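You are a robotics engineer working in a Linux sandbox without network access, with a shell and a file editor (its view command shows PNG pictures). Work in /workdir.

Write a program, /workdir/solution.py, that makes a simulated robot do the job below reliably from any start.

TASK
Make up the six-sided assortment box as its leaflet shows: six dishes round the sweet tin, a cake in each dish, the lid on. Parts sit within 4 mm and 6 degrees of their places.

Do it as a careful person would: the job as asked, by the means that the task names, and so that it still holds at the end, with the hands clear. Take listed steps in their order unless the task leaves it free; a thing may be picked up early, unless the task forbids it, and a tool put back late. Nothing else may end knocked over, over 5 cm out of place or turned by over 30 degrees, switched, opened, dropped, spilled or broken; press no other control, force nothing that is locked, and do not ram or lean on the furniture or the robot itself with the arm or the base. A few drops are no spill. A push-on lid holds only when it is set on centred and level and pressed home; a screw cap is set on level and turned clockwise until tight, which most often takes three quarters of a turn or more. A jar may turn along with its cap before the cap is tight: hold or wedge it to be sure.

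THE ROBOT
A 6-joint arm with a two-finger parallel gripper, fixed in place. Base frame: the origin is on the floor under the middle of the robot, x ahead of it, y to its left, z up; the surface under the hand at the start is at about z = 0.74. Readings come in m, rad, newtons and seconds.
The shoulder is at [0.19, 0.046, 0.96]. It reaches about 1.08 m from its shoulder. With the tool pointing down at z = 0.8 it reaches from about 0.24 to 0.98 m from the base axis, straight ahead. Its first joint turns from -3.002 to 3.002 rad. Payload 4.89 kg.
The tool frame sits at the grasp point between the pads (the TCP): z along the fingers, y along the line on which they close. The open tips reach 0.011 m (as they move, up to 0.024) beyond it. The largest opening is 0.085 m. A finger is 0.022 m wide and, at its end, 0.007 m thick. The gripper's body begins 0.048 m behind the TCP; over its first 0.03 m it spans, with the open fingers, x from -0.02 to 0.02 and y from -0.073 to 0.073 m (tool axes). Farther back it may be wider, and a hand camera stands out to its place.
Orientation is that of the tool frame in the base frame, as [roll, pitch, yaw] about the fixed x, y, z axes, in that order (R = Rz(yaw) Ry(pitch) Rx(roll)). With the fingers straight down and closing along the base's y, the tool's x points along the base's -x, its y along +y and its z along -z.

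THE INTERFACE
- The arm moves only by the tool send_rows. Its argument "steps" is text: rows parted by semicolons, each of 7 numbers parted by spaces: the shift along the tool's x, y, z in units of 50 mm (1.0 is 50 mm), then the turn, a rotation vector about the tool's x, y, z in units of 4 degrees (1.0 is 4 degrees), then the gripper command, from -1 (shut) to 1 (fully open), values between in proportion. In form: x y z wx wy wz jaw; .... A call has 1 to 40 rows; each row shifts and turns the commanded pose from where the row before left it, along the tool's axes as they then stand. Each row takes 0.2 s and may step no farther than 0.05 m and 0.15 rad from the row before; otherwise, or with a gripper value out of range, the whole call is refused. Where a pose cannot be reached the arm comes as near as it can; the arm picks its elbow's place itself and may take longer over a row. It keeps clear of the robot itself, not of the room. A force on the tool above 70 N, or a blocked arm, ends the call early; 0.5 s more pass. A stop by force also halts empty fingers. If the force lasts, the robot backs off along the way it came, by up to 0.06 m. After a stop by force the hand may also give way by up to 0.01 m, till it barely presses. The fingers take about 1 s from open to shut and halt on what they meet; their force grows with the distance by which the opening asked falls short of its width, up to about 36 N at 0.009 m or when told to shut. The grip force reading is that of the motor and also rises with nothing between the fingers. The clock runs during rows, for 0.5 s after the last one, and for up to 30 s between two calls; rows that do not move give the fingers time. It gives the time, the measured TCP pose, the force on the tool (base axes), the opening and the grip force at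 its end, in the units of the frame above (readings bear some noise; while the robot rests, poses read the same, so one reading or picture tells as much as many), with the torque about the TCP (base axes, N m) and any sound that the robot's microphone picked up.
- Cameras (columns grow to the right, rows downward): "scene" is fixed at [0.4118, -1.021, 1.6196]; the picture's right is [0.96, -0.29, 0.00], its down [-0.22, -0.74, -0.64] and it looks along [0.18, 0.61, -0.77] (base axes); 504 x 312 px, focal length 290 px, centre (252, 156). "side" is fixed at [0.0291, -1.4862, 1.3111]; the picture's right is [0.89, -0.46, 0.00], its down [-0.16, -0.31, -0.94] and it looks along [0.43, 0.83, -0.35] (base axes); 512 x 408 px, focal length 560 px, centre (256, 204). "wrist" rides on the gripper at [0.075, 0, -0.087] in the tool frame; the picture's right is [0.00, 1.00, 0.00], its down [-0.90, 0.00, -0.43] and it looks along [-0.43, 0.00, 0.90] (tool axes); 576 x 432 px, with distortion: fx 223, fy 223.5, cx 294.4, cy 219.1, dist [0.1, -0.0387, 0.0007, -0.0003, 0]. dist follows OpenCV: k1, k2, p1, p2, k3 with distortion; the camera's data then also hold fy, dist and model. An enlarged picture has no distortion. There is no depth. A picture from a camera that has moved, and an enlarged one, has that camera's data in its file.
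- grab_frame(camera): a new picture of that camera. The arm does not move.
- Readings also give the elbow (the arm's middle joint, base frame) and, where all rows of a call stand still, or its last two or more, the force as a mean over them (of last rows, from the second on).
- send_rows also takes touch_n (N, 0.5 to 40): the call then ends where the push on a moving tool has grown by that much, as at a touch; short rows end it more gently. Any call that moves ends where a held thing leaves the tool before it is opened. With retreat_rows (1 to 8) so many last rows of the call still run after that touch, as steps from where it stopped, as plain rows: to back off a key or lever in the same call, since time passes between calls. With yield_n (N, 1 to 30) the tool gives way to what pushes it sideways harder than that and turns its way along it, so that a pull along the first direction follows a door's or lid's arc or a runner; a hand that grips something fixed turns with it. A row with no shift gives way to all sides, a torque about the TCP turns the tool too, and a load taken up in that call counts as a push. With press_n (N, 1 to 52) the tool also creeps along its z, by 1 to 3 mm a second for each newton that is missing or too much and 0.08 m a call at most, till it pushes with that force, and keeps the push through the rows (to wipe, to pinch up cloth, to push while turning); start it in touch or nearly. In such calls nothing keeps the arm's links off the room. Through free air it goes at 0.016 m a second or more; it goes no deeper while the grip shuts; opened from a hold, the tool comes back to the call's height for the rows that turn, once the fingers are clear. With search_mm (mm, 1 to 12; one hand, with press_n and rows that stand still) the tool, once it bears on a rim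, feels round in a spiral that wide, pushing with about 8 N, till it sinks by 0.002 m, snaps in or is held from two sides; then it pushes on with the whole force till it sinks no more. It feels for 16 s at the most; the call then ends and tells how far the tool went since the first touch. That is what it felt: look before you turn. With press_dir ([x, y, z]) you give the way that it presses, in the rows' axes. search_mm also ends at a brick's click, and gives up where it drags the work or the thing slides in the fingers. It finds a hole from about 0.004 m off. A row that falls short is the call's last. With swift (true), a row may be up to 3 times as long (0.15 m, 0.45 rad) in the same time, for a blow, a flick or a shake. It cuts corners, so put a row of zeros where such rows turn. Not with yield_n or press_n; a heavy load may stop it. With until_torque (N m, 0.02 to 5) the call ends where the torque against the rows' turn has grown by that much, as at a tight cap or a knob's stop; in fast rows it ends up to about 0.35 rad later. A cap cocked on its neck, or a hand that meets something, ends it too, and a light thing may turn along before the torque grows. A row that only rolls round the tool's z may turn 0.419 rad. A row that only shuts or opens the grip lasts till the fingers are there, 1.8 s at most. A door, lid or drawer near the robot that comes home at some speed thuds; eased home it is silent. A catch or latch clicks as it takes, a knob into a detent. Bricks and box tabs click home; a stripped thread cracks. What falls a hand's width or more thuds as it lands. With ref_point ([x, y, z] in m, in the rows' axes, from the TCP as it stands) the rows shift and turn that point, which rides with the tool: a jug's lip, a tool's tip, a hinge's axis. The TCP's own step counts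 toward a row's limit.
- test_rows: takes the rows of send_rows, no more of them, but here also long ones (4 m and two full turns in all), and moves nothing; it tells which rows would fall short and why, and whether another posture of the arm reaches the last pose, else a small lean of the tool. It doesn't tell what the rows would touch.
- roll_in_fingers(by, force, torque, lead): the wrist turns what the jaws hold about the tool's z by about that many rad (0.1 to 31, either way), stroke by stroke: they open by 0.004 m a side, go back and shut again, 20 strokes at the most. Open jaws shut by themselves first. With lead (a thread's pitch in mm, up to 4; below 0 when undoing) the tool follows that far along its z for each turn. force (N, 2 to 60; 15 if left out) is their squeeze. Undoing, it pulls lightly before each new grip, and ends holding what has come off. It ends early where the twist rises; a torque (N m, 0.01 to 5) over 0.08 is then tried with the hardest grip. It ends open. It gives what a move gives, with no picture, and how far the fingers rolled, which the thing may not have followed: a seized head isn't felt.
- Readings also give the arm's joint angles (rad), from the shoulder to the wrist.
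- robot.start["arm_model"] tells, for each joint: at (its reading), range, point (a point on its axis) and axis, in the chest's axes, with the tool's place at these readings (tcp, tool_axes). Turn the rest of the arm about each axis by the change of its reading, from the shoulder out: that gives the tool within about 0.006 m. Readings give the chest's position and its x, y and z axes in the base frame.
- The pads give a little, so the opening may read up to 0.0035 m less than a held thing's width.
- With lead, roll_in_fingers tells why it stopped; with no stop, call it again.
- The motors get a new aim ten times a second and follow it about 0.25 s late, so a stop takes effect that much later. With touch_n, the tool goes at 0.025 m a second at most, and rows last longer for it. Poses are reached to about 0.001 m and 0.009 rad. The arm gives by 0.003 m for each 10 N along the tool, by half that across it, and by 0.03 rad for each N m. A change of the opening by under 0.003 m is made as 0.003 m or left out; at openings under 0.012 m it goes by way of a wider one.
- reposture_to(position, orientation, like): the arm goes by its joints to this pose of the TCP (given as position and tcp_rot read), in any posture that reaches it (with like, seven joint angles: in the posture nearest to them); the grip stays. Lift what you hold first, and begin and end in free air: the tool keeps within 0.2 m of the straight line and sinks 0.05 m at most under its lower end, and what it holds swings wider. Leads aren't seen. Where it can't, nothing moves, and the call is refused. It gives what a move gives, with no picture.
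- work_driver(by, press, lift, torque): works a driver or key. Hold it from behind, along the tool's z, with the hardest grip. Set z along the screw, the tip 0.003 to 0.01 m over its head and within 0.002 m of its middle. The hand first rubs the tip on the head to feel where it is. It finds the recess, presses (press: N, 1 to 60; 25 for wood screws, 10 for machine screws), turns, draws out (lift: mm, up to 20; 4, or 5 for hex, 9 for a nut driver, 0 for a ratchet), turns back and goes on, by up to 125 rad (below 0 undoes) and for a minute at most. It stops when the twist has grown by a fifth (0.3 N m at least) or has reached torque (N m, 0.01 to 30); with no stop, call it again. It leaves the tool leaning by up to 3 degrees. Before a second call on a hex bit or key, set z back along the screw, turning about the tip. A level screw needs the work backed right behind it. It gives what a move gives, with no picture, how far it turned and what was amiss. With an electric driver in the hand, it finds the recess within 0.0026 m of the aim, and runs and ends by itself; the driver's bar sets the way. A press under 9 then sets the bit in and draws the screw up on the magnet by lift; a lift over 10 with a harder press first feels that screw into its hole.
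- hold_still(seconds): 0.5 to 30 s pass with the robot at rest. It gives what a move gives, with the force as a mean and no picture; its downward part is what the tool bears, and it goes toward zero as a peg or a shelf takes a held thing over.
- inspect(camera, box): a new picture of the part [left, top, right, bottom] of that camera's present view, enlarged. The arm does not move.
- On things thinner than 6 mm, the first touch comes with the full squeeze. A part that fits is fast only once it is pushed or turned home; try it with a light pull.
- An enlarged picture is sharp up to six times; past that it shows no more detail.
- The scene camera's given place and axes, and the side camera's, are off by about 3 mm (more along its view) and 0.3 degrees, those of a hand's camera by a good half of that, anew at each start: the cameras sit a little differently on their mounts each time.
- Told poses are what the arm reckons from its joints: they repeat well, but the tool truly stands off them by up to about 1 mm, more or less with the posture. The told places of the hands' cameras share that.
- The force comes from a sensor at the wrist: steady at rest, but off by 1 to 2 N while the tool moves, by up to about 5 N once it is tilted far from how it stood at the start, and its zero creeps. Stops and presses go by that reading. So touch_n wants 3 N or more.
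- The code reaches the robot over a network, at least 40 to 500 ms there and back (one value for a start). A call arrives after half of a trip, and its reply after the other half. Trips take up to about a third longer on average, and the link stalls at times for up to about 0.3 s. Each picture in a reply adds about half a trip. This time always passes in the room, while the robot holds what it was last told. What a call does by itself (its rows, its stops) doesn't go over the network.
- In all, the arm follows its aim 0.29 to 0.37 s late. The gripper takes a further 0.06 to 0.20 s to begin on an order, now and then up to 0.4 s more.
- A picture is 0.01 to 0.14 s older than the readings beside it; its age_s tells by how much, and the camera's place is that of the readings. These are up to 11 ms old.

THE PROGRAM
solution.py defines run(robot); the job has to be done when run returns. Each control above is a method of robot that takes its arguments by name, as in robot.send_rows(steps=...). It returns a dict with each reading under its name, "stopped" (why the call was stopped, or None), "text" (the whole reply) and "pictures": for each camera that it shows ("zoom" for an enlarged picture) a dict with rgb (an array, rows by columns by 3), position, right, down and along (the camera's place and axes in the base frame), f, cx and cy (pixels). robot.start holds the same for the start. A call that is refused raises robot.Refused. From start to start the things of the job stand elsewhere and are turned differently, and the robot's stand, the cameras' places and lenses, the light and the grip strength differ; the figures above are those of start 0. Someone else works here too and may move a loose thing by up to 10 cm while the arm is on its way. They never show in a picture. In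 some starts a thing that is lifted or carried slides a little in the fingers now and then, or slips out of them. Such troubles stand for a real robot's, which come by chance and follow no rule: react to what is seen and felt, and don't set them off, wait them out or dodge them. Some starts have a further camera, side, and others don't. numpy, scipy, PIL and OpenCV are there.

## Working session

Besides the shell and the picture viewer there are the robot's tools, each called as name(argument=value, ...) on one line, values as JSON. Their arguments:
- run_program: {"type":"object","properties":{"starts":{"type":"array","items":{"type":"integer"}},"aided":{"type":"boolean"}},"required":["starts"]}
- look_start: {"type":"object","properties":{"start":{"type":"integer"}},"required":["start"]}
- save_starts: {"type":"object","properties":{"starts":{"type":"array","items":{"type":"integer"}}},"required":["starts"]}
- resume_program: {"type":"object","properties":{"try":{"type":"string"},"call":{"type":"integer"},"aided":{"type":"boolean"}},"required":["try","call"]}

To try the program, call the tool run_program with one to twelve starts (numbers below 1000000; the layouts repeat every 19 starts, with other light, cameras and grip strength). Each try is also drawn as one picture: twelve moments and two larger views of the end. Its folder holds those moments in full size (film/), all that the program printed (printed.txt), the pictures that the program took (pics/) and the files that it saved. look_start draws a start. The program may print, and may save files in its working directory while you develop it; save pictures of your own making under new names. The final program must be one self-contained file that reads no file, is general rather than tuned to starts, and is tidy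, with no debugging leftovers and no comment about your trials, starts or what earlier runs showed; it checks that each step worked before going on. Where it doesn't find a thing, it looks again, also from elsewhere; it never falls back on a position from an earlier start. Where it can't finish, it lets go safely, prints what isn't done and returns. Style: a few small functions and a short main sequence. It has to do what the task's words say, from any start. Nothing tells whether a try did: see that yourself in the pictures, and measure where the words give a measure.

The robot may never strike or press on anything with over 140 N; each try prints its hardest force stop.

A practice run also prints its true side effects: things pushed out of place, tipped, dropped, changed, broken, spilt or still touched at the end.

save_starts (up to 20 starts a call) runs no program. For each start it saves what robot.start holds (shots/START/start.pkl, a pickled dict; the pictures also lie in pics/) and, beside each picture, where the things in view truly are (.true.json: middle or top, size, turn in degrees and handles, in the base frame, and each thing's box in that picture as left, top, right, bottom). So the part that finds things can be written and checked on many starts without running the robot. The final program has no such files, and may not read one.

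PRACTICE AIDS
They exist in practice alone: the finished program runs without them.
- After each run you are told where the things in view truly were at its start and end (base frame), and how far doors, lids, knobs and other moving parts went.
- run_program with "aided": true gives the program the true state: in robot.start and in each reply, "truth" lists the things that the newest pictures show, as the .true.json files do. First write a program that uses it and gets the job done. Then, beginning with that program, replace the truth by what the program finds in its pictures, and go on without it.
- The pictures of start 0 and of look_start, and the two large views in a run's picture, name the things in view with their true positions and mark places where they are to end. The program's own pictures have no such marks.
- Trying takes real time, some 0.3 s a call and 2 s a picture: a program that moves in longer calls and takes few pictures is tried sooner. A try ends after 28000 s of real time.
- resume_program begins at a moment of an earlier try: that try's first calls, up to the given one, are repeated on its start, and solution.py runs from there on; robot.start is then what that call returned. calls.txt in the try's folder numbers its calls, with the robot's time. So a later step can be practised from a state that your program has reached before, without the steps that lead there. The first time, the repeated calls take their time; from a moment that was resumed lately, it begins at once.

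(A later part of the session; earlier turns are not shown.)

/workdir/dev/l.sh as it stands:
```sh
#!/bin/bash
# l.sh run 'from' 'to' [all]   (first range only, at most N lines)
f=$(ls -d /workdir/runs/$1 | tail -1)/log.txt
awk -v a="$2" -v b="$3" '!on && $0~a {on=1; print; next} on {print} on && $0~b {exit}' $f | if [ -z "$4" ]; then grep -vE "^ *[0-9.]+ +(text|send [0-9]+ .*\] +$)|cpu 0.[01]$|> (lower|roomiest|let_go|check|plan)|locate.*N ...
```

run_program(starts=[19,20,21,22,23,24,26,27,28,37])

```text
start 19: the program ran to its end; ended at 703 s after 421 calls; force stops 0; side effects: none; picture: runs/026_start19/film.png
truly, at the start (base frame, m): assortment box base middle [0.811, -0.381, 0.752], turned -94.0 degrees; wedge dish middle [0.597, -0.171, 0.749], turned 66.0 degrees; wedge dish middle [0.528, 0.0, 0.749], turned 147.0 degrees; wedge dish middle [0.733, -0.123, 0.749], turned 84.0 degrees; wedge dish middle [0.719, 0.049, 0.749], turned -70.0 degrees; wedge dish middle [0.89, -0.146, 0.749], turned -79.0 degrees; wedge dish middle [0.87, 0.008, 0.749], turned 106.0 degrees; lotus cake middle [0.583, -0.328, 0.755], turned 160.0 degrees; mung bean cake middle [0.531, -0.761, 0.755], turned -84.0 degrees; taro cake middle [0.497, -0.364, 0.755], turned -162.0 degrees; lotus cake middle [0.61, -0.439, 0.761], turned 158.0 degrees; mung bean cake middle [0.478, -0.48, 0.755], turned -153.0 degrees; taro cake middle [0.522, -0.678, 0.755], turned -97.0 degrees; round sweet tin middle [0.83, -0.674, 0.762], turned -88.0 degrees; assortment box lid middle [0.83, -0.635, 0.778], turned -60.0 degrees; flat sweet carton middle [0.79, 0.22, 0.785], turned 0.0 degrees
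truly, at the end (base frame, m): assortment box base middle [0.81, -0.381, 0.752], turned -95.0 degrees; wedge dish middle [0.781, -0.317, 0.754], turned 25.0 degrees; wedge dish middle [0.839, -0.444, 0.754], turned -155.0 degrees; wedge dish middle [0.88, -0.386, 0.754], turned -95.0 degrees; wedge dish middle [0.769, -0.437, 0.754], turned 146.0 degrees; wedge dish middle [0.85, -0.323, 0.754], turned -35.0 degrees; wedge dish middle [0.74, -0.374, 0.754], turned 85.0 degrees; lotus cake middle [0.734, -0.375, 0.764], turned 145.0 degrees; mung bean cake middle [0.767, -0.443, 0.764], turned -95.0 degrees; taro cake middle [0.776, -0.312, 0.764], turned -155.0 degrees; lotus cake middle [0.884, -0.387, 0.764], turned 145.0 degrees; mung bean cake middle [0.853, -0.32, 0.764], turned -154.0 degrees; taro cake middle [0.841, -0.45, 0.764], turned -94.0 degrees; round sweet tin middle [0.81, -0.381, 0.767], turned -92.0 degrees; assortment box lid middle [0.81, -0.38, 0.79], turned -35.0 degrees; cake board middle [0.632, -0.56, 0.743], turned -90.0 degrees
Part 8: the move was stopped: stopped in row 9: the held thing left the tool; the commanded pose is now the measured one.
t 703 views 141 packed 14

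start 20: the program ran to its end; ended at 736 s after 431 calls; force stops 0; side effects: none; picture: runs/026_start20/film.png
truly, at the start (base frame, m): assortment box base middle [0.763, 0.089, 0.752], turned -93.0 degrees; wedge dish middle [0.531, 0.35, 0.749], turned -59.0 degrees; wedge dish middle [0.545, 0.501, 0.749], turned 90.0 degrees; wedge dish middle [0.716, 0.319, 0.749], turned 103.0 degrees; wedge dish middle [0.689, 0.478, 0.749], turned -112.0 degrees; wedge dish middle [0.834, 0.323, 0.749], turned -91.0 degrees; wedge dish middle [0.928, 0.479, 0.749], turned 118.0 degrees; lotus cake middle [0.462, 0.142, 0.755], turned -150.0 degrees; mung bean cake middle [0.485, -0.144, 0.755], turned 123.0 degrees; taro cake middle [0.576, -0.241, 0.761], turned -174.0 degrees; lotus cake middle [0.482, -0.009, 0.755], turned -22.0 degrees; mung bean cake middle [0.587, 0.163, 0.755], turned 31.0 degrees; taro cake middle [0.547, -0.307, 0.76], turned 100.0 degrees; round sweet tin middle [0.783, -0.224, 0.762], turned -93.0 degrees; assortment box lid middle [0.78, -0.185, 0.778], turned -60.0 degrees; cake board middle [0.582, -0.11, 0.743], turned -90.0 degrees
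truly, at the end (base frame, m): assortment box base middle [0.764, 0.091, 0.752], turned -94.0 degrees; wedge dish middle [0.734, 0.154, 0.754], turned 26.0 degrees; wedge dish middle [0.725, 0.033, 0.754], turned 146.0 degrees; wedge dish middle [0.834, 0.086, 0.754], turned -94.0 degrees; wedge dish middle [0.695, 0.097, 0.754], turned 86.0 degrees; wedge dish middle [0.803, 0.149, 0.754], turned -34.0 degrees; wedge dish middle [0.795, 0.028, 0.754], turned -154.0 degrees; lotus cake middle [0.69, 0.096, 0.764], turned -154.0 degrees; mung bean cake middle [0.723, 0.028, 0.764], turned 86.0 degrees; taro cake middle [0.732, 0.158, 0.764], turned 147.0 degrees; lotus cake middle [0.839, 0.086, 0.764], turned -34.0 degrees; mung bean cake middle [0.807, 0.153, 0.764], turned 26.0 degrees; taro cake middle [0.798, 0.022, 0.764], turned 146.0 degrees; round sweet tin middle [0.765, 0.091, 0.767], turned -97.0 degrees; assortment box lid middle [0.765, 0.091, 0.79], turned -34.0 degrees; cake board middle [0.582, -0.11, 0.743], turned -90.0 degrees
t 736 views 146 packed 14

start 21: the program ran to its end; ended at 733 s after 445 calls; force stops 0; side effects: none; picture: runs/026_start21/film.png
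truly, at the start (base frame, m): assortment box base middle [0.766, -0.304, 0.752], turned -88.0 degrees; wedge dish middle [0.431, -0.099, 0.749], turned 153.0 degrees; wedge dish middle [0.464, 0.072, 0.749], turned 165.0 degrees; wedge dish middle [0.693, -0.071, 0.749], turned 100.0 degrees; wedge dish middle [0.656, 0.1, 0.749], turned -56.0 degrees; wedge dish middle [0.83, -0.015, 0.749], turned 24.0 degrees; wedge dish middle [0.991, 0.067, 0.749], turned 159.0 degrees; lotus cake middle [0.573, -0.2, 0.755], turned 140.0 degrees; mung bean cake middle [0.395, -0.523, 0.755], turned -20.0 degrees; taro cake middle [0.601, -0.302, 0.761], turned 2.0 degrees; lotus cake middle [0.429, -0.435, 0.755], turned 60.0 degrees; mung bean cake middle [0.478, -0.248, 0.755], turned 115.0 degrees; taro cake middle [0.471, -0.733, 0.755], turned -140.0 degrees; round sweet tin middle [0.739, -0.636, 0.762], turned -68.0 degrees; assortment box lid middle [0.78, -0.585, 0.778], turned -60.0 degrees; cake board middle [0.582, -0.51, 0.743], turned -90.0 degrees
truly, at the end (base frame, m): assortment box base middle [0.767, -0.302, 0.752], turned -88.0 degrees; wedge dish middle [0.731, -0.242, 0.754], turned 32.0 degrees; wedge dish middle [0.733, -0.364, 0.754], turned 152.0 degrees; wedge dish middle [0.837, -0.299, 0.754], turned -88.0 degrees; wedge dish middle [0.697, -0.304, 0.754], turned 92.0 degrees; wedge dish middle [0.801, -0.241, 0.754], turned -28.0 degrees; wedge dish middle [0.804, -0.362, 0.754], turned -148.0 degrees; lotus cake middle [0.842, -0.3, 0.764], turned 149.0 degrees; mung bean cake middle [0.731, -0.368, 0.764], turned -28.0 degrees; taro cake middle [0.726, -0.238, 0.764], turned 32.0 degrees; lotus cake middle [0.693, -0.304, 0.764], turned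 33.0 degrees; mung bean cake middle [0.802, -0.236, 0.764], turned 93.0 degrees; taro cake middle [0.807, -0.365, 0.764], turned -147.0 degrees; round sweet tin middle [0.767, -0.302, 0.767], turned -65.0 degrees; assortment box lid middle [0.767, -0.303, 0.79], turned -88.0 degrees; cake board middle [0.582, -0.51, 0.743], turned -90.0 degrees
Part 4: the dish no longer lies where it was.
Part 5: the move was stopped: stopped in row 5: the held thing left the tool; the commanded pose is now the measured one.
t 732 views 153 packed 14

start 22: the program ran to its end; ended at 654 s after 370 calls; force stops 0; side effects: none; picture: runs/026_start22/film.png
truly, at the start (base frame, m): assortment box base middle [0.827, -0.025, 0.752], turned -87.0 degrees; wedge dish middle [0.527, 0.121, 0.749], turned 26.0 degrees; wedge dish middle [0.54, 0.262, 0.749], turned 179.0 degrees; wedge dish middle [0.695, 0.196, 0.749], turned 150.0 degrees; wedge dish middle [0.68, 0.395, 0.749], turned -30.0 degrees; wedge dish middle [0.855, 0.226, 0.749], turned -115.0 degrees; wedge dish middle [1.013, 0.332, 0.749], turned -101.0 degrees; lotus cake middle [0.654, 0.007, 0.761], turned 173.0 degrees; mung bean cake middle [0.624, -0.33, 0.761], turned 88.0 degrees; taro cake middle [0.632, -0.172, 0.761], turned -90.0 degrees; lotus cake middle [0.589, -0.461, 0.755], turned 4.0 degrees; mung bean cake middle [0.522, -0.092, 0.755], turned -39.0 degrees; taro cake middle [0.504, -0.18, 0.755], turned -103.0 degrees; round sweet tin middle [0.524, -0.331, 0.762], turned 42.0 degrees; assortment box lid middle [0.83, -0.285, 0.778], turned -60.0 degrees; cake board middle [0.632, -0.21, 0.743], turned -90.0 degrees
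truly, at the end (base frame, m): assortment box base middle [0.829, -0.024, 0.752], turned -88.0 degrees; wedge dish middle [0.862, 0.038, 0.754], turned -28.0 degrees; wedge dish middle [0.793, 0.036, 0.754], turned 32.0 degrees; wedge dish middle [0.899, -0.022, 0.754], turned -88.0 degrees; wedge dish middle [0.76, -0.026, 0.754], turned 92.0 degrees; wedge dish middle [0.866, -0.083, 0.754], turned -148.0 degrees; wedge dish middle [0.795, -0.085, 0.754], turned 152.0 degrees; lotus cake middle [0.905, -0.021, 0.764], turned -147.0 degrees; mung bean cake middle [0.795, -0.09, 0.764], turned 92.0 degrees; taro cake middle [0.788, 0.04, 0.764], turned -89.0 degrees; lotus cake middle [0.755, -0.025, 0.764], turned 32.0 degrees; mung bean cake middle [0.864, 0.042, 0.764], turned -27.0 degrees; taro cake middle [0.869, -0.087, 0.764], turned -88.0 degrees; round sweet tin middle [0.829, -0.024, 0.767], turned 43.0 degrees; assortment box lid middle [0.83, -0.024, 0.79], turned -88.0 degrees; assortment box leaflet middle [1.064, 0.0, 0.873], turned -90.0 degrees
Part 1: the dish no longer lies where it was.
t 653 views 123 packed 14

start 23: the program ran to its end; ended at 871 s after 467 calls; force stops 0; side effects: none; picture: runs/026_start23/film.png
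truly, at the start (base frame, m): assortment box base middle [0.819, -0.053, 0.752], turned -88.0 degrees; wedge dish middle [0.61, 0.175, 0.749], turned -116.0 degrees; wedge dish middle [0.648, 0.328, 0.749], turned 89.0 degrees; wedge dish middle [0.784, 0.189, 0.749], turned -92.0 degrees; wedge dish middle [0.766, 0.346, 0.749], turned 111.0 degrees; wedge dish middle [0.901, 0.181, 0.749], turned 101.0 degrees; wedge dish middle [0.915, 0.336, 0.749], turned -3.0 degrees; lotus cake middle [0.588, -0.317, 0.758], turned 86.0 degrees; mung bean cake middle [0.592, -0.377, 0.759], turned -90.0 degrees; taro cake middle [0.607, -0.173, 0.761], turned -2.0 degrees; lotus cake middle [0.54, -0.203, 0.755], turned 115.0 degrees; mung bean cake middle [0.544, 0.034, 0.755], turned -130.0 degrees; taro cake middle [0.479, -0.37, 0.755], turned 155.0 degrees; round sweet tin middle [0.85, -0.383, 0.762], turned -81.0 degrees; assortment box lid middle [0.83, -0.335, 0.778], turned -60.0 degrees; cake board middle [0.632, -0.26, 0.743], turned -90.0 degrees
truly, at the end (base frame, m): assortment box base middle [0.819, -0.053, 0.752], turned -88.0 degrees; wedge dish middle [0.85, 0.009, 0.754], turned -28.0 degrees; wedge dish middle [0.749, -0.057, 0.754], turned 92.0 degrees; wedge dish middle [0.888, -0.05, 0.754], turned -88.0 degrees; wedge dish middle [0.782, 0.007, 0.754], turned 32.0 degrees; wedge dish middle [0.785, -0.115, 0.754], turned 152.0 degrees; wedge dish middle [0.856, -0.111, 0.754], turned -148.0 degrees; lotus cake middle [0.745, -0.055, 0.764], turned 92.0 degrees; mung bean cake middle [0.784, -0.118, 0.764], turned -89.0 degrees; taro cake middle [0.779, 0.009, 0.764], turned -28.0 degrees; lotus cake middle [0.893, -0.049, 0.764], turned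 93.0 degrees; mung bean cake middle [0.854, 0.014, 0.764], turned -146.0 degrees; taro cake middle [0.859, -0.114, 0.764], turned 151.0 degrees; round sweet tin middle [0.819, -0.052, 0.767], turned -79.0 degrees; assortment box lid middle [0.819, -0.054, 0.79], turned -88.0 degrees; cake board middle [0.632, -0.26, 0.743], turned -90.0 degrees
Part 5: the move was stopped: stopped in row 8: the held thing left the tool; the commanded pose is now the measured one.
Part 12: the move was stopped: stopped in row 9: the held thing left the tool; the commanded pose is now the measured one.
t 871 views 161 packed 14

start 24: the program ran to its end; ended at 886 s after 572 calls; force stops 0; side effects: none; picture: runs/026_start24/film.png
truly, at the start (base frame, m): assortment box base middle [0.752, 0.093, 0.752], turned -88.0 degrees; wedge dish middle [0.472, 0.282, 0.749], turned -90.0 degrees; wedge dish middle [0.559, 0.481, 0.749], turned 30.0 degrees; wedge dish middle [0.691, 0.318, 0.749], turned 107.0 degrees; wedge dish middle [0.718, 0.502, 0.749], turned -77.0 degrees; wedge dish middle [0.827, 0.339, 0.749], turned 74.0 degrees; wedge dish middle [0.987, 0.433, 0.749], turned -136.0 degrees; lotus cake middle [0.504, 0.112, 0.755], turned 172.0 degrees; mung bean cake middle [0.582, -0.224, 0.761], turned -90.0 degrees; taro cake middle [0.496, -0.077, 0.755], turned -126.0 degrees; lotus cake middle [0.504, -0.17, 0.755], turned -111.0 degrees; mung bean cake middle [0.494, 0.001, 0.755], turned -49.0 degrees; taro cake middle [0.504, -0.258, 0.755], turned 114.0 degrees; round sweet tin middle [0.428, -0.216, 0.762], turned 95.0 degrees; assortment box lid middle [0.78, -0.185, 0.778], turned -60.0 degrees; cake board middle [0.582, -0.11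, 0.743], turned -90.0 degrees
truly, at the end (base frame, m): assortment box base middle [0.751, 0.093, 0.752], turned -89.0 degrees; wedge dish middle [0.715, 0.153, 0.754], turned 31.0 degrees; wedge dish middle [0.681, 0.091, 0.754], turned 91.0 degrees; wedge dish middle [0.821, 0.095, 0.754], turned -89.0 degrees; wedge dish middle [0.718, 0.032, 0.754], turned 151.0 degrees; wedge dish middle [0.785, 0.154, 0.754], turned -29.0 degrees; wedge dish middle [0.788, 0.034, 0.754], turned -149.0 degrees; lotus cake middle [0.827, 0.096, 0.764], turned 152.0 degrees; mung bean cake middle [0.716, 0.027, 0.764], turned -88.0 degrees; taro cake middle [0.713, 0.158, 0.764], turned -150.0 degrees; lotus cake middle [0.676, 0.091, 0.764], turned -89.0 degrees; mung bean cake middle [0.788, 0.159, 0.764], turned -29.0 degrees; taro cake middle [0.79, 0.029, 0.764], turned 91.0 degrees; round sweet tin middle [0.752, 0.092, 0.767], turned 96.0 degrees; assortment box lid middle [0.751, 0.093, 0.79], turned -29.0 degrees; cake board middle [0.582, -0.11, 0.743], turned -90.0 degrees
Part 6: the dish hangs askew in the fingers.
Part 6: the move was stopped: stopped in row 6: the held thing left the tool; the commanded pose is now the measured one.
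Part 6: the dish hangs askew in the fingers.
Part 14: the lid does not go down into its place.
t 886 views 187 packed 14

start 26: the program ran to its end; ended at 626 s after 398 calls; force stops 0; side effects: none; picture: runs/026_start26/film.png
truly, at the start (base frame, m): assortment box base middle [0.691, 0.38, 0.752], turned -48.0 degrees; wedge dish middle [0.345, 0.393, 0.749], turned -11.0 degrees; wedge dish middle [0.247, 0.514, 0.749], turned -111.0 degrees; wedge dish middle [0.465, 0.499, 0.749], turned 127.0 degrees; wedge dish middle [0.365, 0.663, 0.749], turned -54.0 degrees; wedge dish middle [0.575, 0.614, 0.749], turned -46.0 degrees; wedge dish middle [0.58, 0.83, 0.749], turned -42.0 degrees; lotus cake middle [0.492, 0.341, 0.755], turned -146.0 degrees; mung bean cake middle [0.614, 0.075, 0.755], turned 118.0 degrees; taro cake middle [0.441, 0.217, 0.755], turned -163.0 degrees; lotus cake middle [0.728, 0.095, 0.761], turned -45.0 degrees; mung bean cake middle [0.603, 0.225, 0.761], turned -140.0 degrees; taro cake middle [0.801, -0.114, 0.755], turned -161.0 degrees; round sweet tin middle [0.722, -0.063, 0.762], turned -159.0 degrees; assortment box lid middle [0.895, 0.208, 0.778], turned -15.0 degrees; flat sweet carton middle [0.262, 0.785, 0.785], turned 45.0 degrees
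truly, at the end (base frame, m): assortment box base middle [0.691, 0.378, 0.752], turned -48.0 degrees; wedge dish middle [0.625, 0.399, 0.754], turned 72.0 degrees; wedge dish middle [0.758, 0.356, 0.754], turned -108.0 degrees; wedge dish middle [0.677, 0.447, 0.754], turned 12.0 degrees; wedge dish middle [0.64, 0.331, 0.754], turned 132.0 degrees; wedge dish middle [0.743, 0.425, 0.754], turned -48.0 degrees; wedge dish middle [0.705, 0.31, 0.754], turned -168.0 degrees; lotus cake middle [0.747, 0.429, 0.764], turned -168.0 degrees; mung bean cake middle [0.708, 0.304, 0.764], turned 132.0 degrees; taro cake middle [0.62, 0.401, 0.764], turned -167.0 degrees; lotus cake middle [0.636, 0.328, 0.764], turned -48.0 degrees; mung bean cake middle [0.675, 0.452, 0.764], turned -107.0 degrees; taro cake middle [0.763, 0.355, 0.764], turned -171.0 degrees; round sweet tin middle [0.691, 0.378, 0.767], turned -147.0 degrees; assortment box lid middle [0.692, 0.378, 0.79], turned 12.0 degrees; cake board middle [0.701, 0.121, 0.743], turned -45.0 degrees
Part 5: the dish no longer lies where it was.
Part 14: the move was stopped: stopped in row 5: the held thing left the tool; the commanded pose is now the measured one.
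t 626 views 134 packed 14

start 27: the program ran to its end; ended at 788 s after 511 calls; force stops 0; side effects: none; picture: runs/026_start27/film.png
truly, at the start (base frame, m): assortment box base middle [0.816, -0.133, 0.752], turned -88.0 degrees; wedge dish middle [0.66, 0.152, 0.749], turned -84.0 degrees; wedge dish middle [0.427, 0.194, 0.749], turned -97.0 degrees; wedge dish middle [0.585, 0.007, 0.749], turned -3.0 degrees; wedge dish middle [0.82, 0.3, 0.749], turned -89.0 degrees; wedge dish middle [0.905, 0.11, 0.749], turned -93.0 degrees; wedge dish middle [1.032, 0.279, 0.749], turned 57.0 degrees; lotus cake middle [0.75, 0.067, 0.755], turned 57.0 degrees; mung bean cake middle [0.511, -0.427, 0.755], turned 17.0 degrees; taro cake middle [0.477, -0.224, 0.755], turned 130.0 degrees; lotus cake middle [0.507, -0.108, 0.755], turned -50.0 degrees; mung bean cake middle [0.552, 0.112, 0.755], turned -19.0 degrees; taro cake middle [0.599, -0.195, 0.76], turned 55.0 degrees; round sweet tin middle [0.814, -0.462, 0.762], turned -53.0 degrees; assortment box lid middle [0.83, -0.385, 0.778], turned -60.0 degrees; cake board middle [0.632, -0.31, 0.743], turned -90.0 degrees
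truly, at the end (base frame, m): assortment box base middle [0.817, -0.132, 0.752], turned -88.0 degrees; wedge dish middle [0.851, -0.07, 0.754], turned -28.0 degrees; wedge dish middle [0.784, -0.193, 0.754], turned 152.0 degrees; wedge dish middle [0.887, -0.129, 0.754], turned -88.0 degrees; wedge dish middle [0.747, -0.133, 0.754], turned 92.0 degrees; wedge dish middle [0.78, -0.072, 0.754], turned 32.0 degrees; wedge dish middle [0.855, -0.191, 0.754], turned -148.0 degrees; lotus cake middle [0.892, -0.13, 0.764], turned 91.0 degrees; mung bean cake middle [0.783, -0.197, 0.764], turned 33.0 degrees; taro cake middle [0.856, -0.195, 0.764], turned 152.0 degrees; lotus cake middle [0.742, -0.134, 0.764], turned -28.0 degrees; mung bean cake middle [0.853, -0.067, 0.764], turned -28.0 degrees; taro cake middle [0.777, -0.067, 0.764], turned 32.0 degrees; round sweet tin middle [0.815, -0.132, 0.767], turned -51.0 degrees; assortment box lid middle [0.817, -0.132, 0.79], turned -88.0 degrees; cake board middle [0.632, -0.31, 0.743], turned -90.0 degrees
t 788 views 178 packed 14

start 28: the program ran to its end; ended at 650 s after 411 calls; force stops 0; side effects: none; picture: runs/026_start28/film.png
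truly, at the start (base frame, m): assortment box base middle [0.87, -0.201, 0.752], turned -89.0 degrees; wedge dish middle [0.622, -0.008, 0.749], turned 88.0 degrees; wedge dish middle [0.56, 0.179, 0.749], turned -7.0 degrees; wedge dish middle [0.836, 0.025, 0.749], turned 91.0 degrees; wedge dish middle [0.773, 0.195, 0.749], turned -83.0 degrees; wedge dish middle [0.948, 0.029, 0.749], turned -101.0 degrees; wedge dish middle [0.893, 0.204, 0.749], turned 84.0 degrees; lotus cake middle [0.555, -0.212, 0.755], turned 66.0 degrees; mung bean cake middle [0.648, -0.373, 0.76], turned 8.0 degrees; taro cake middle [0.472, -0.363, 0.755], turned -141.0 degrees; lotus cake middle [0.663, -0.121, 0.755], turned 139.0 degrees; mung bean cake middle [0.569, -0.29, 0.755], turned -10.0 degrees; taro cake middle [0.668, -0.63, 0.761], turned 141.0 degrees; round sweet tin middle [0.773, -0.594, 0.762], turned -121.0 degrees; assortment box lid middle [0.88, -0.485, 0.778], turned -60.0 degrees; cake board middle [0.682, -0.41, 0.743], turned -90.0 degrees
truly, at the end (base frame, m): assortment box base middle [0.873, -0.199, 0.752], turned -90.0 degrees; wedge dish middle [0.908, -0.138, 0.754], turned -30.0 degrees; wedge dish middle [0.803, -0.2, 0.754], turned 90.0 degrees; wedge dish middle [0.943, -0.197, 0.754], turned -89.0 degrees; wedge dish middle [0.838, -0.139, 0.754], turned 30.0 degrees; wedge dish middle [0.839, -0.259, 0.754], turned 150.0 degrees; wedge dish middle [0.91, -0.258, 0.754], turned -150.0 degrees; lotus cake middle [0.799, -0.2, 0.764], turned 29.0 degrees; mung bean cake middle [0.911, -0.133, 0.764], turned 90.0 degrees; taro cake middle [0.835, -0.134, 0.764], turned -148.0 degrees; lotus cake middle [0.948, -0.199, 0.764], turned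 151.0 degrees; mung bean cake middle [0.837, -0.264, 0.764], turned -31.0 degrees; taro cake middle [0.912, -0.263, 0.764], turned 150.0 degrees; round sweet tin middle [0.874, -0.199, 0.767], turned -121.0 degrees; assortment box lid middle [0.873, -0.2, 0.79], turned -90.0 degrees; cake board middle [0.682, -0.41, 0.743], turned -90.0 degrees
t 650 views 136 packed 14

start 37: the program ran to its end; ended at 821 s after 466 calls; force stops 0; side effects: none; picture: runs/026_start37/film.png
truly, at the start (base frame, m): assortment box base middle [0.768, -0.408, 0.752], turned -87.0 degrees; wedge dish middle [0.447, -0.235, 0.749], turned 135.0 degrees; wedge dish middle [0.708, 0.0, 0.749], turned 127.0 degrees; wedge dish middle [0.659, -0.181, 0.749], turned 81.0 degrees; wedge dish middle [0.506, 0.018, 0.749], turned -84.0 degrees; wedge dish middle [0.834, -0.159, 0.749], turned -90.0 degrees; wedge dish middle [0.939, -0.058, 0.749], turned 83.0 degrees; lotus cake middle [0.572, -0.496, 0.761], turned -101.0 degrees; mung bean cake middle [0.487, -0.841, 0.755], turned -144.0 degrees; taro cake middle [0.471, -0.386, 0.755], turned 79.0 degrees; lotus cake middle [0.565, -0.656, 0.761], turned -16.0 degrees; mung bean cake middle [0.549, -0.58, 0.76], turned 150.0 degrees; taro cake middle [0.411, -0.624, 0.755], turned -10.0 degrees; round sweet tin middle [0.774, -0.705, 0.762], turned -104.0 degrees; assortment box lid middle [0.779, -0.701, 0.778], turned -61.0 degrees; cake board middle [0.582, -0.61, 0.743], turned -90.0 degrees
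truly, at the end (base frame, m): assortment box base middle [0.767, -0.409, 0.752], turned -87.0 degrees; wedge dish middle [0.73, -0.349, 0.754], turned 33.0 degrees; wedge dish middle [0.697, -0.411, 0.754], turned 93.0 degrees; wedge dish middle [0.8, -0.347, 0.754], turned -27.0 degrees; wedge dish middle [0.734, -0.469, 0.754], turned 153.0 degrees; wedge dish middle [0.837, -0.406, 0.754], turned -87.0 degrees; wedge dish middle [0.804, -0.468, 0.754], turned -147.0 degrees; lotus cake middle [0.843, -0.405, 0.764], turned -88.0 degrees; mung bean cake middle [0.733, -0.475, 0.764], turned 154.0 degrees; taro cake middle [0.726, -0.345, 0.764], turned 92.0 degrees; lotus cake middle [0.693, -0.412, 0.764], turned -28.0 degrees; mung bean cake middle [0.803, -0.341, 0.764], turned -149.0 degrees; taro cake middle [0.807, -0.471, 0.764], turned -28.0 degrees; round sweet tin middle [0.769, -0.408, 0.767], turned -93.0 degrees; assortment box lid middle [0.768, -0.408, 0.79], turned -88.0 degrees; assortment box leaflet middle [1.014, -0.4, 0.873], turned -90.0 degrees
Part 7: the move was stopped: stopped in row 8: the held thing left the tool; the commanded pose is now the measured one.
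t 820 views 160 packed 14
```

```bash
cd /workdir; mkdir -p dev/bak2 && cp src/*.py dev/bak2/; ls runs/026_start24/film | head -20; ls runs/026_start24/pics | tail -4; W=175 N=42 dev/l.sh 026_start24 'move_in 13' 'XXX'
```

```text
00_0s.png
01_29s.png
02_60s.png
03_96s.png
04_151s.png
05_209s.png
06_263s.png
07_366s.png
08_522s.png
09_683s.png
10_760s.png
11_886s.png
622_zoom.json
622_zoom.png
624_zoom.json
624_zoom.png
 789.2 > move_in 13
 789.2 > examine lid(780.0 -184.8 z0.0 y30.0 t0.0)
 793.8 settle#169 <genexpr> knob(780.0 -184.8 z0.0 y0.0 t0.0) -> lid(780.4 -184.9 z0.0 y29.7 t0.0) 0.92 0.83 0.83 0.83 0.85 0.67 0.52 0.50 0.85 0.42
 793.8 < examine lid(780.4 -184.9 z0.0 y29.7 t0.0) cpu 0.4
 793.8 > pick_up lid(780.4 -184.9 z0.0 y29.7 t0.0) [780 -185 z79.5 h-1.05 l-0.00 r0.00]
 796.9 fit#171 pick_up knob(780.3 -184.8 z0.6 y29.7 t0.0) q1.00 d [-0. 0.2 0.6] [0. 0. 0.]
 799.3 send 8 [780 -185 z80.0 h-1.05 l0.00 r-0.00] gap 55/54.7 F0.1 err [-0.2 -0.3 0.4] [ 0.3 -0.5 -5.4] f [ 0. -0.3 0.6] T 
 803.5 fit#172 fit_round knob(780.4 -183.2 z44.1 y29.7 t0.0) q0.58 d [ 0.1 1.8 -0.4] [ 0. -0. 0.]
 803.5 fit#172 fit_round knob(781.6 -185.4 z39.0 y29.7 t0.0) q1.00 d [ 0.1 -0.8 -0.5] [-0. -0. -0.]
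 803.5 fit#172 see_held lid(781.4 -185.1 z39.0 y29.9 t0.2) q0.21 d [ 0. 0.3 -0. ] [ 0.3 -0. 0.2]
 803.5 > seat lid(0.0 0.0 z-728.0 y0.0 t0.0) 13
 806.9 fit#173 fit_round knob(751.7 93.9 z41.7 y1.4 t0.1) q0.91 d [ 0.2 0.1 -0.2] [-0. -0. -0.]
 806.9 fit#173 fit_round knob(751.7 91.8 z38.0 y1.4 t0.1) q0.73 d [ 0.1 -1.9 1.2] [-0. -0. -0.]
 806.9 fit#173 see_held lid(751.6 93.8 z41.7 y2.0 t0.0) q0.17 d [-0.1 -0. -0. ] [-0. 0.1 0.6]
 806.9 fit#173 seat base(751.8 93.3 z0.0 y1.3 t0.0) q0.77 d [0.3 0.2 0. ] [0. 0. 0.]
 810.3 send 11 [751 94 z97.5 h-1.55 l-0.00 r0.00] gap 18/26.8 F25.7 err [ 0.2 -0.1 11.6] [ 1.5 -1.1 -0.8] f [ 0.8 0. -2.2] T STOP stopped in row 8: the force on the tool chang
 812.9 fit#174 fit_round knob(751.6 93.9 z41.3 y1.2 t0.4) q0.82 d [0.2 0.1 0.1] [ 0. -0. 0.]
 812.9 fit#174 fit_round knob(751.6 91.8 z37.2 y1.2 t0.4) q0.45 d [ 0.1 -2. 1. ] [-0. -0. -0.]
 812.9 fit#174 see_held lid(751.4 93.4 z41.3 y1.5 t0.8) q0.23 d [-0.2 -0.5 0. ] [-0.4 0.2 0.3]
 812.9 fit#174 seat base(751.9 93.2 z0.0 y1.3 t0.0) q0.73 d [ 0.1 -0.1 0. ] [0. 0. 0.]
 816.3 send 11 [751 94 z97.5 h-1.55 l-0.00 r0.00] gap 18/26.8 F25.6 err [ 0.3 -0.3 11.7] [ 1.7 -1.1 -0.9] f [ 0.1 -0.3 -2.3] T STOP stopped in row 9: the force on the tool cha
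 818.9 fit#175 fit_round knob(752.1 93.2 z42.3 y1.2 t0.1) q0.91 d [ 0.1 -0.2 0. ] [-0. -0. -0.]
 818.9 fit#175 fit_round knob(752.2 91.0 z38.3 y1.2 t0.1) q0.55 d [ 0.2 -2.4 1.1] [-0. -0. -0.]
 818.9 fit#175 see_held lid(751.9 93.0 z42.3 y2.0 t0.1) q0.17 d [-0.1 -0.1 -0. ] [-0.1 0.1 0.8]
 818.9 fit#175 seat base(751.9 93.0 z0.0 y1.3 t0.0) q0.77 d [ 0. -0.2 0. ] [0. 0. 0.]
 822.4 send 11 [751 94 z97.4 h-1.55 l-0.00 r0.00] gap 18/26.8 F25.8 err [ 0.1 0.4 11.8] [-2.4 0.7 -3. ] f [ 0.1 0. -2.3] T STOP stopped in row 9: the force on the tool changed
 825.0 fit#176 fit_round knob(751.3 92.7 z42.0 y1.1 t0.1) q1.00 d [-0.2 0.2 0. ] [0. 0. 0.]
 825.0 fit#176 fit_round knob(751.4 90.4 z37.9 y1.1 t0.2) q0.64 d [-0.2 -2.1 0.9] [-0. 0. -0.]
 825.0 fit#176 see_held lid(751.1 92.4 z42.0 y1.4 t0.5) q0.30 d [-0.2 -0.3 0. ] [-0.3 0.2 0.3]
 825.0 fit#176 seat base(751.9 93.0 z0.0 y1.3 t0.0) q0.73 d [-0.1 -0. 0. ] [0. 0. 0.]
 828.5 send 11 [751 93 z97.4 h-1.55 l-0.00 r0.00] gap 18/26.8 F25.3 err [-0.3 0.3 11.7] [-2.3 -0.1 5.7] f [ 0.4 -0.3 -2.3] T STOP stopped in row 9: the force on the tool chang
 829.6 ! seat the lid does not go down into its place
 829.6 ! move_in the lid does not go down into its place
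 829.6 > free_hand
 837.9 send 11 [780 -185 z86.0 h-1.05 l-0.00 r0.00] gap 18/26.8 F25.5 err [-0. 0.4 0.3] [1.9 2.2 7. ] f [ 0.6 0. -2.4] T 
 841.5 > review
 846.5 fit#177 refind_base base(751.5 93.1 z0.0 y1.2 t0.0) q1.00 d [-0.4 0.1 0. ] [ 0. 0. -0.1]
 846.5 settle#177 review tin(752.6 92.3 z5.0 y1.5 t0.0) -> tin(752.7 92.7 z5.0 y1.5 t0.0) 0.96 0.81 0.81 0.88 0.88 0.88 0.58 0.52 0.85
 846.5 settle#177 review taro(790.6 28.9 z8.0 y1.0 t0.0) -> taro(793.7 24.6 z7.5 y2.0 t12.8) 0.79 0.71 0.71 0.81 0.81 0.75 0.75 0.69
 846.5 < review . cpu 1.2
 846.5 > move_in 12
 846.5 > examine taro(793.7 24.6 z7.5 y2.0 t12.8)
```

```bash
cd /workdir && grep -E "move_in|see_held|pick_up|seat|set_aside|STOP|< examine|< plan" runs/026_start24/log.txt | awk '/move_in 5/{on=1} on{print} /move_in 6/{exit}' | sed 's/  */ /g' | cut -c1-190 | head -50
```

```text
 287.3 > move_in 5
 297.2 < examine dish(987.4 432.6 z0.0 y-45.6 t0.0) cpu 2.0
 297.2 < plan ([955 454 z33.8 h0.77 l0.48 r-0.12], dish(787.9 33.3 z5.0 y-58.8 t0.0)) cpu 0.0
 297.2 > pick_up dish(987.4 432.6 z0.0 y-45.6 t0.0) [955 454 z33.8 h0.77 l0.48 r-0.12]
 305.7 fit#67 pick_up dish(987.3 432.9 z0.1 y-45.7 t0.1) q0.95 d [-0.2 0.2 0.1] [ 0. -0.1 -0.1]
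 311.9 fit#68 see_held dish(986.7 433.9 z44.4 y-45.9 t0.8) q0.81 d [-0.3 0.1 -0.4] [-0. 0.7 -0.1]
 311.9 > seat dish(35.0 -60.6 z-735.0 y-60.0 t0.0) 5
 319.1 fit#69 see_held dish(785.2 33.1 z36.6 y-59.3 t2.2) q0.08 d [ 0.1 -1.5 -0.1] [-2.2 -0.1 -0.3]
 319.1 fit#69 seat base(750.9 93.6 z0.0 y1.2 t0.0) q0.69 d [-0.7 0.4 0. ] [ 0. 0. -0.1]
 319.1 ! seat the dish hangs askew in the fingers
 319.1 ! move_in the dish hangs askew in the fingers
 330.9 send 11 [955 454 z33.9 h0.78 l0.48 r-0.14] gap 0/2.9 F25.7 err [-0.1 0.3 6. ] [-0.2 1. -4.5] f [-0.2 -1. 1.1] {'touch_n': 4.0} STOP stopped in row 10: the force on the tool changed by
 341.7 > move_in 5
 349.7 < examine dish(987.6 431.3 z0.0 y-46.2 t0.0) cpu 1.9
 349.7 < plan ([955 453 z33.8 h0.76 l0.48 r-0.12], dish(787.7 33.2 z5.0 y-58.8 t0.0)) cpu 0.0
 349.7 > pick_up dish(987.6 431.3 z0.0 y-46.2 t0.0) [955 453 z33.8 h0.76 l0.48 r-0.12]
 358.0 fit#74 pick_up dish(987.3 431.9 z-0.3 y-46.3 t0.1) q0.96 d [-0.6 0.2 -0.3] [ 0. -0.1 -0.1]
 364.2 fit#75 see_held dish(987.9 432.6 z44.5 y-46.6 t0.6) q0.82 d [-0.2 0.1 0.2] [-0.1 0.6 -0.3]
 364.2 > seat dish(35.0 -60.6 z-735.0 y-60.0 t0.0) 5
 366.2 send 31 [760 61 z68.9 h0.55 l0.48 r-0.13] gap 0/0.0 F25.5 err [174.7 383.1 207.3] [ 6.9 5.5 212.8] f [-0.1 -1.2 0.4] STOP stopped in row 6: the held thing left the tool; the commanded
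 366.2 ! seat the move was stopped: stopped in row 6: the held thing left the tool; the commanded pose is now the measured one
 366.2 ! move_in the move was stopped: stopped in row 6: the held thing left the tool; the commanded pose is now the measured one
 376.2 > move_in 5
 383.9 < examine dish(971.6 430.5 z0.0 y-44.7 t0.0) cpu 2.0
 383.9 < plan ([940 453 z33.5 h0.79 l0.36 r-0.12], dish(787.9 33.2 z5.0 y-58.8 t0.0)) cpu 0.0
 383.9 > pick_up dish(971.6 430.5 z0.0 y-44.7 t0.0) [940 453 z33.5 h0.79 l0.36 r-0.12]
 392.1 fit#80 pick_up dish(971.6 431.0 z0.2 y-44.7 t0.2) q0.99 d [-0.4 0.3 0.2] [ 0. -0.2 -0. ]
 398.3 fit#81 see_held dish(971.3 431.1 z44.4 y-45.1 t0.3) q0.89 d [-0.1 0. 0. ] [ 0.1 0.3 -0.3]
 398.3 > seat dish(35.0 -60.6 z-735.0 y-60.0 t0.0) 5
 405.5 fit#82 see_held dish(790.7 33.1 z31.7 y-57.9 t4.3) q0.44 d [-0.2 1. -2.3] [3.8 0.3 0.7]
 405.5 fit#82 seat base(750.8 93.7 z0.0 y1.1 t0.0) q0.74 d [-0.8 0.6 0. ] [ 0. 0. -0.1]
 405.5 ! seat the dish hangs askew in the fingers
 405.5 ! move_in the dish hangs askew in the fingers
 417.4 send 11 [940 453 z33.7 h0.79 l0.36 r-0.13] gap 0/2.9 F25.9 err [ 0.2 -0.1 4.3] [-2.2 -5.3 0.2] f [ 0.4 -0.7 0.7] {'touch_n': 4.0} STOP stopped in row 11: the force on the tool changed
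 427.8 > move_in 5
 435.4 < examine dish(972.3 429.4 z0.0 y-44.7 t0.0) cpu 1.8
 435.4 < plan ([941 452 z33.5 h0.79 l0.36 r-0.12], dish(787.9 33.3 z5.0 y-58.8 t0.0)) cpu 0.0
 435.4 > pick_up dish(972.3 429.4 z0.0 y-44.7 t0.0) [941 452 z33.5 h0.79 l0.36 r-0.12]
 443.3 fit#87 pick_up dish(972.1 430.0 z0.0 y-44.8 t0.1) q1.00 d [-0.5 0.2 0. ] [ 0. -0.1 -0.1]
 449.5 fit#88 see_held dish(971.9 430.0 z44.3 y-44.8 t0.2) q0.88 d [-0.1 -0.2 0.1] [-0.1 0.2 -0.1]
 449.5 > seat dish(35.0 -60.6 z-735.0 y-60.0 t0.0) 5
 456.7 fit#89 see_held dish(786.3 33.6 z34.7 y-59.0 t0.8) q0.85 d [-0.4 0.2 -0.7] [-0. 0.6 0.2]
 456.7 fit#89 seat base(751.0 93.5 z0.0 y1.1 t0.0) q0.95 d [-0.6 0.4 0. ] [ 0. 0. -0.2]
 465.5 < seat dish(787.4 33.6 z5.3 y-59.0 t0.2) cpu 0.3
 470.0 > move_in 6
```

```bash
cd /workdir && W=170 N=34 dev/l.sh 026_start24 ' 846.5 > examine' 'XXX'; cat dev/m.py; python dev/m.py 026_start24 69 82 169 172 173 177
```

```text
 846.5 > examine taro(793.7 24.6 z7.5 y2.0 t12.8)
 852.1 settle#179 <genexpr> taro(790.7 28.6 z8.0 y0.0 t0.0) -> taro(790.6 28.8 z8.0 y1.0 t0.0) 1.00 0.92 0.92 1.00 1.00 1.00 1.00 1.00
 852.1 < examine taro(790.6 28.8 z8.0 y1.0 t0.0) cpu 0.4
 852.1 < plan ([791 29 z48.4 h-1.05 l-0.00 r0.00], taro(790.4 29.0 z8.0 y1.2 t0.0)) cpu 0.2
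 852.1 > move_in 13
 852.1 > examine lid(780.3 -184.8 z0.6 y29.7 t0.0)
 856.8 settle#181 <genexpr> knob(779.3 -182.8 z0.0 y0.0 t0.0) -> lid(779.7 -183.0 z0.0 y35.9 t0.0) 0.96 0.88 0.88 0.88 0.88 0.65 0.54 0.50 0.88 0.39
 856.8 < examine lid(779.7 -183.0 z0.0 y35.9 t0.0) cpu 0.4
 856.8 > pick_up lid(779.7 -183.0 z0.0 y35.9 t0.0) [780 -183 z79.5 h-1.05 l-0.00 r0.00]
 860.0 fit#183 pick_up knob(779.6 -183.0 z1.0 y35.9 t0.0) q1.00 d [-0.1 0.1 1. ] [0. 0. 0.]
 862.4 send 8 [780 -183 z80.5 h-1.05 l0.00 r0.00] gap 55/55.3 F0.1 err [-0.5 0.2 0.3] [1.5 1.4 3.6] f [ 0.3 0. -0.2] T 
 867.1 fit#184 fit_round knob(779.9 -183.7 z44.7 y35.9 t0.1) q1.00 d [ 0.1 -0. -0.3] [-0. -0. -0.]
 867.1 fit#184 fit_round knob(780.9 -185.3 z41.8 y35.9 t0.1) q1.00 d [-0.1 -1.9 1.7] [ 0. -0. 0.]
 867.1 fit#184 see_held lid(780.1 -184.1 z44.7 y35.3 t0.4) q0.37 d [-0. -0.4 0. ] [-0.4 0. -0.6]
 867.1 > seat lid(0.0 0.0 z-728.0 y60.0 t0.0) 13
 870.5 fit#185 fit_round knob(750.6 93.0 z40.5 y61.2 t0.1) q1.00 d [ 0.1 -0.3 -0.3] [-0. 0. -0.]
 870.5 fit#185 fit_round knob(751.9 92.2 z38.1 y61.2 t0.1) q1.00 d [ 0. -1.8 2.3] [ 0. -0. 0.]
 870.5 fit#185 see_held lid(751.5 92.3 z40.5 y60.5 t1.1) q0.45 d [-0.1 -1.2 0. ] [-1.1 0.1 -0.8]
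 870.5 fit#185 seat base(751.7 93.2 z0.0 y1.1 t0.0) q0.86 d [0.2 0.2 0. ] [ 0. 0. -0.1]
 874.6 send 11 [751 93 z92.4 h-0.60 l-0.02 r0.00] gap 18/26.8 F30.1 err [-0.5 0. 0.9] [-0.5 -4.5 4.5] f [ 0.3 -0.2 -0.6] T 
 877.2 send 10 [751 93 z92.4 h-0.60 l-0.02 r0.00] gap 18/26.8 F29.8 err [-0.4 0. 0.7] [ 1.2 -2. 4.5] f [-2.5 0.1 9.8] {'press_n': 12, 'press_dir': [np.float64(-0.01799902
 881.9 > review 13
 885.7 fit#186 refind_base base(751.6 93.2 z0.0 y1.2 t0.0) q0.91 d [-0.1 -0.1 0. ] [0. 0. 0.1]
 885.7 settle#186 review knob(751.4 93.3 z12.7 y61.5 t0.1) -> lid(751.4 93.7 z12.0 y60.3 t0.0) 0.92 0.92 0.92 0.35
 885.7 < review . cpu 0.3
import sys,glob,cv2,numpy as np,pickle,os
# m.py rundir n,n,a-b [cols] [width]
d=glob.glob('/workdir/runs/'+sys.argv[1])[-1]; idx=[]
for p in sys.argv[2].split(','):
    idx+=list(range(int(p.split('-')[0]),int(p.split('-')[-1])+1))
nc=int(sys.argv[3]) if len(sys.argv)>3 else 3; W=int(sys.argv[4]) if len(sys.argv)>4 else 520; H=W*3//4
ims=[]
for i in idx:
    f=f'{d}/d{i:03d}.jpg'
    im=cv2.imread(f) if os.path.exists(f) else pickle.load(open(f'{d}/v{i:03d}.pkl','rb'))['pic']['rgb'][...,::-1]
    k=min(W/im.shape[1],H/im.shape[0]); im=cv2.resize(im,None,fx=k,fy=k,interpolation=cv2.INTER_AREA if k<1 else cv2.INTER_LINEAR)[:H,:W]
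    o=np.zeros((H,W,3),np.uint8); o[:im.shape[0],:im.shape[1]]=im; cv2.putText(o,str(i),(5,20),0,.6,(0,255,255),2); ims.append(o)
while len(ims)%nc: ims.append(ims[0]*0)
cv2.imwrite('/workdir/dev/z.png',np.vstack([np.hstack(ims[k:k+nc]) for k in range(0,len(ims),nc)]))
```

View /workdir/dev/z.png

```text
read_image /workdir/dev/z.png failed: ret.returncode=1, ret.stderr=b'convert: the picture is 13858x126 pixels; each side may be at most 4096\n'
```

```bash
cd /workdir && python dev/m.py 026_start24 69,82,169,172,173,177 3 560
```

```text
(no output)
```

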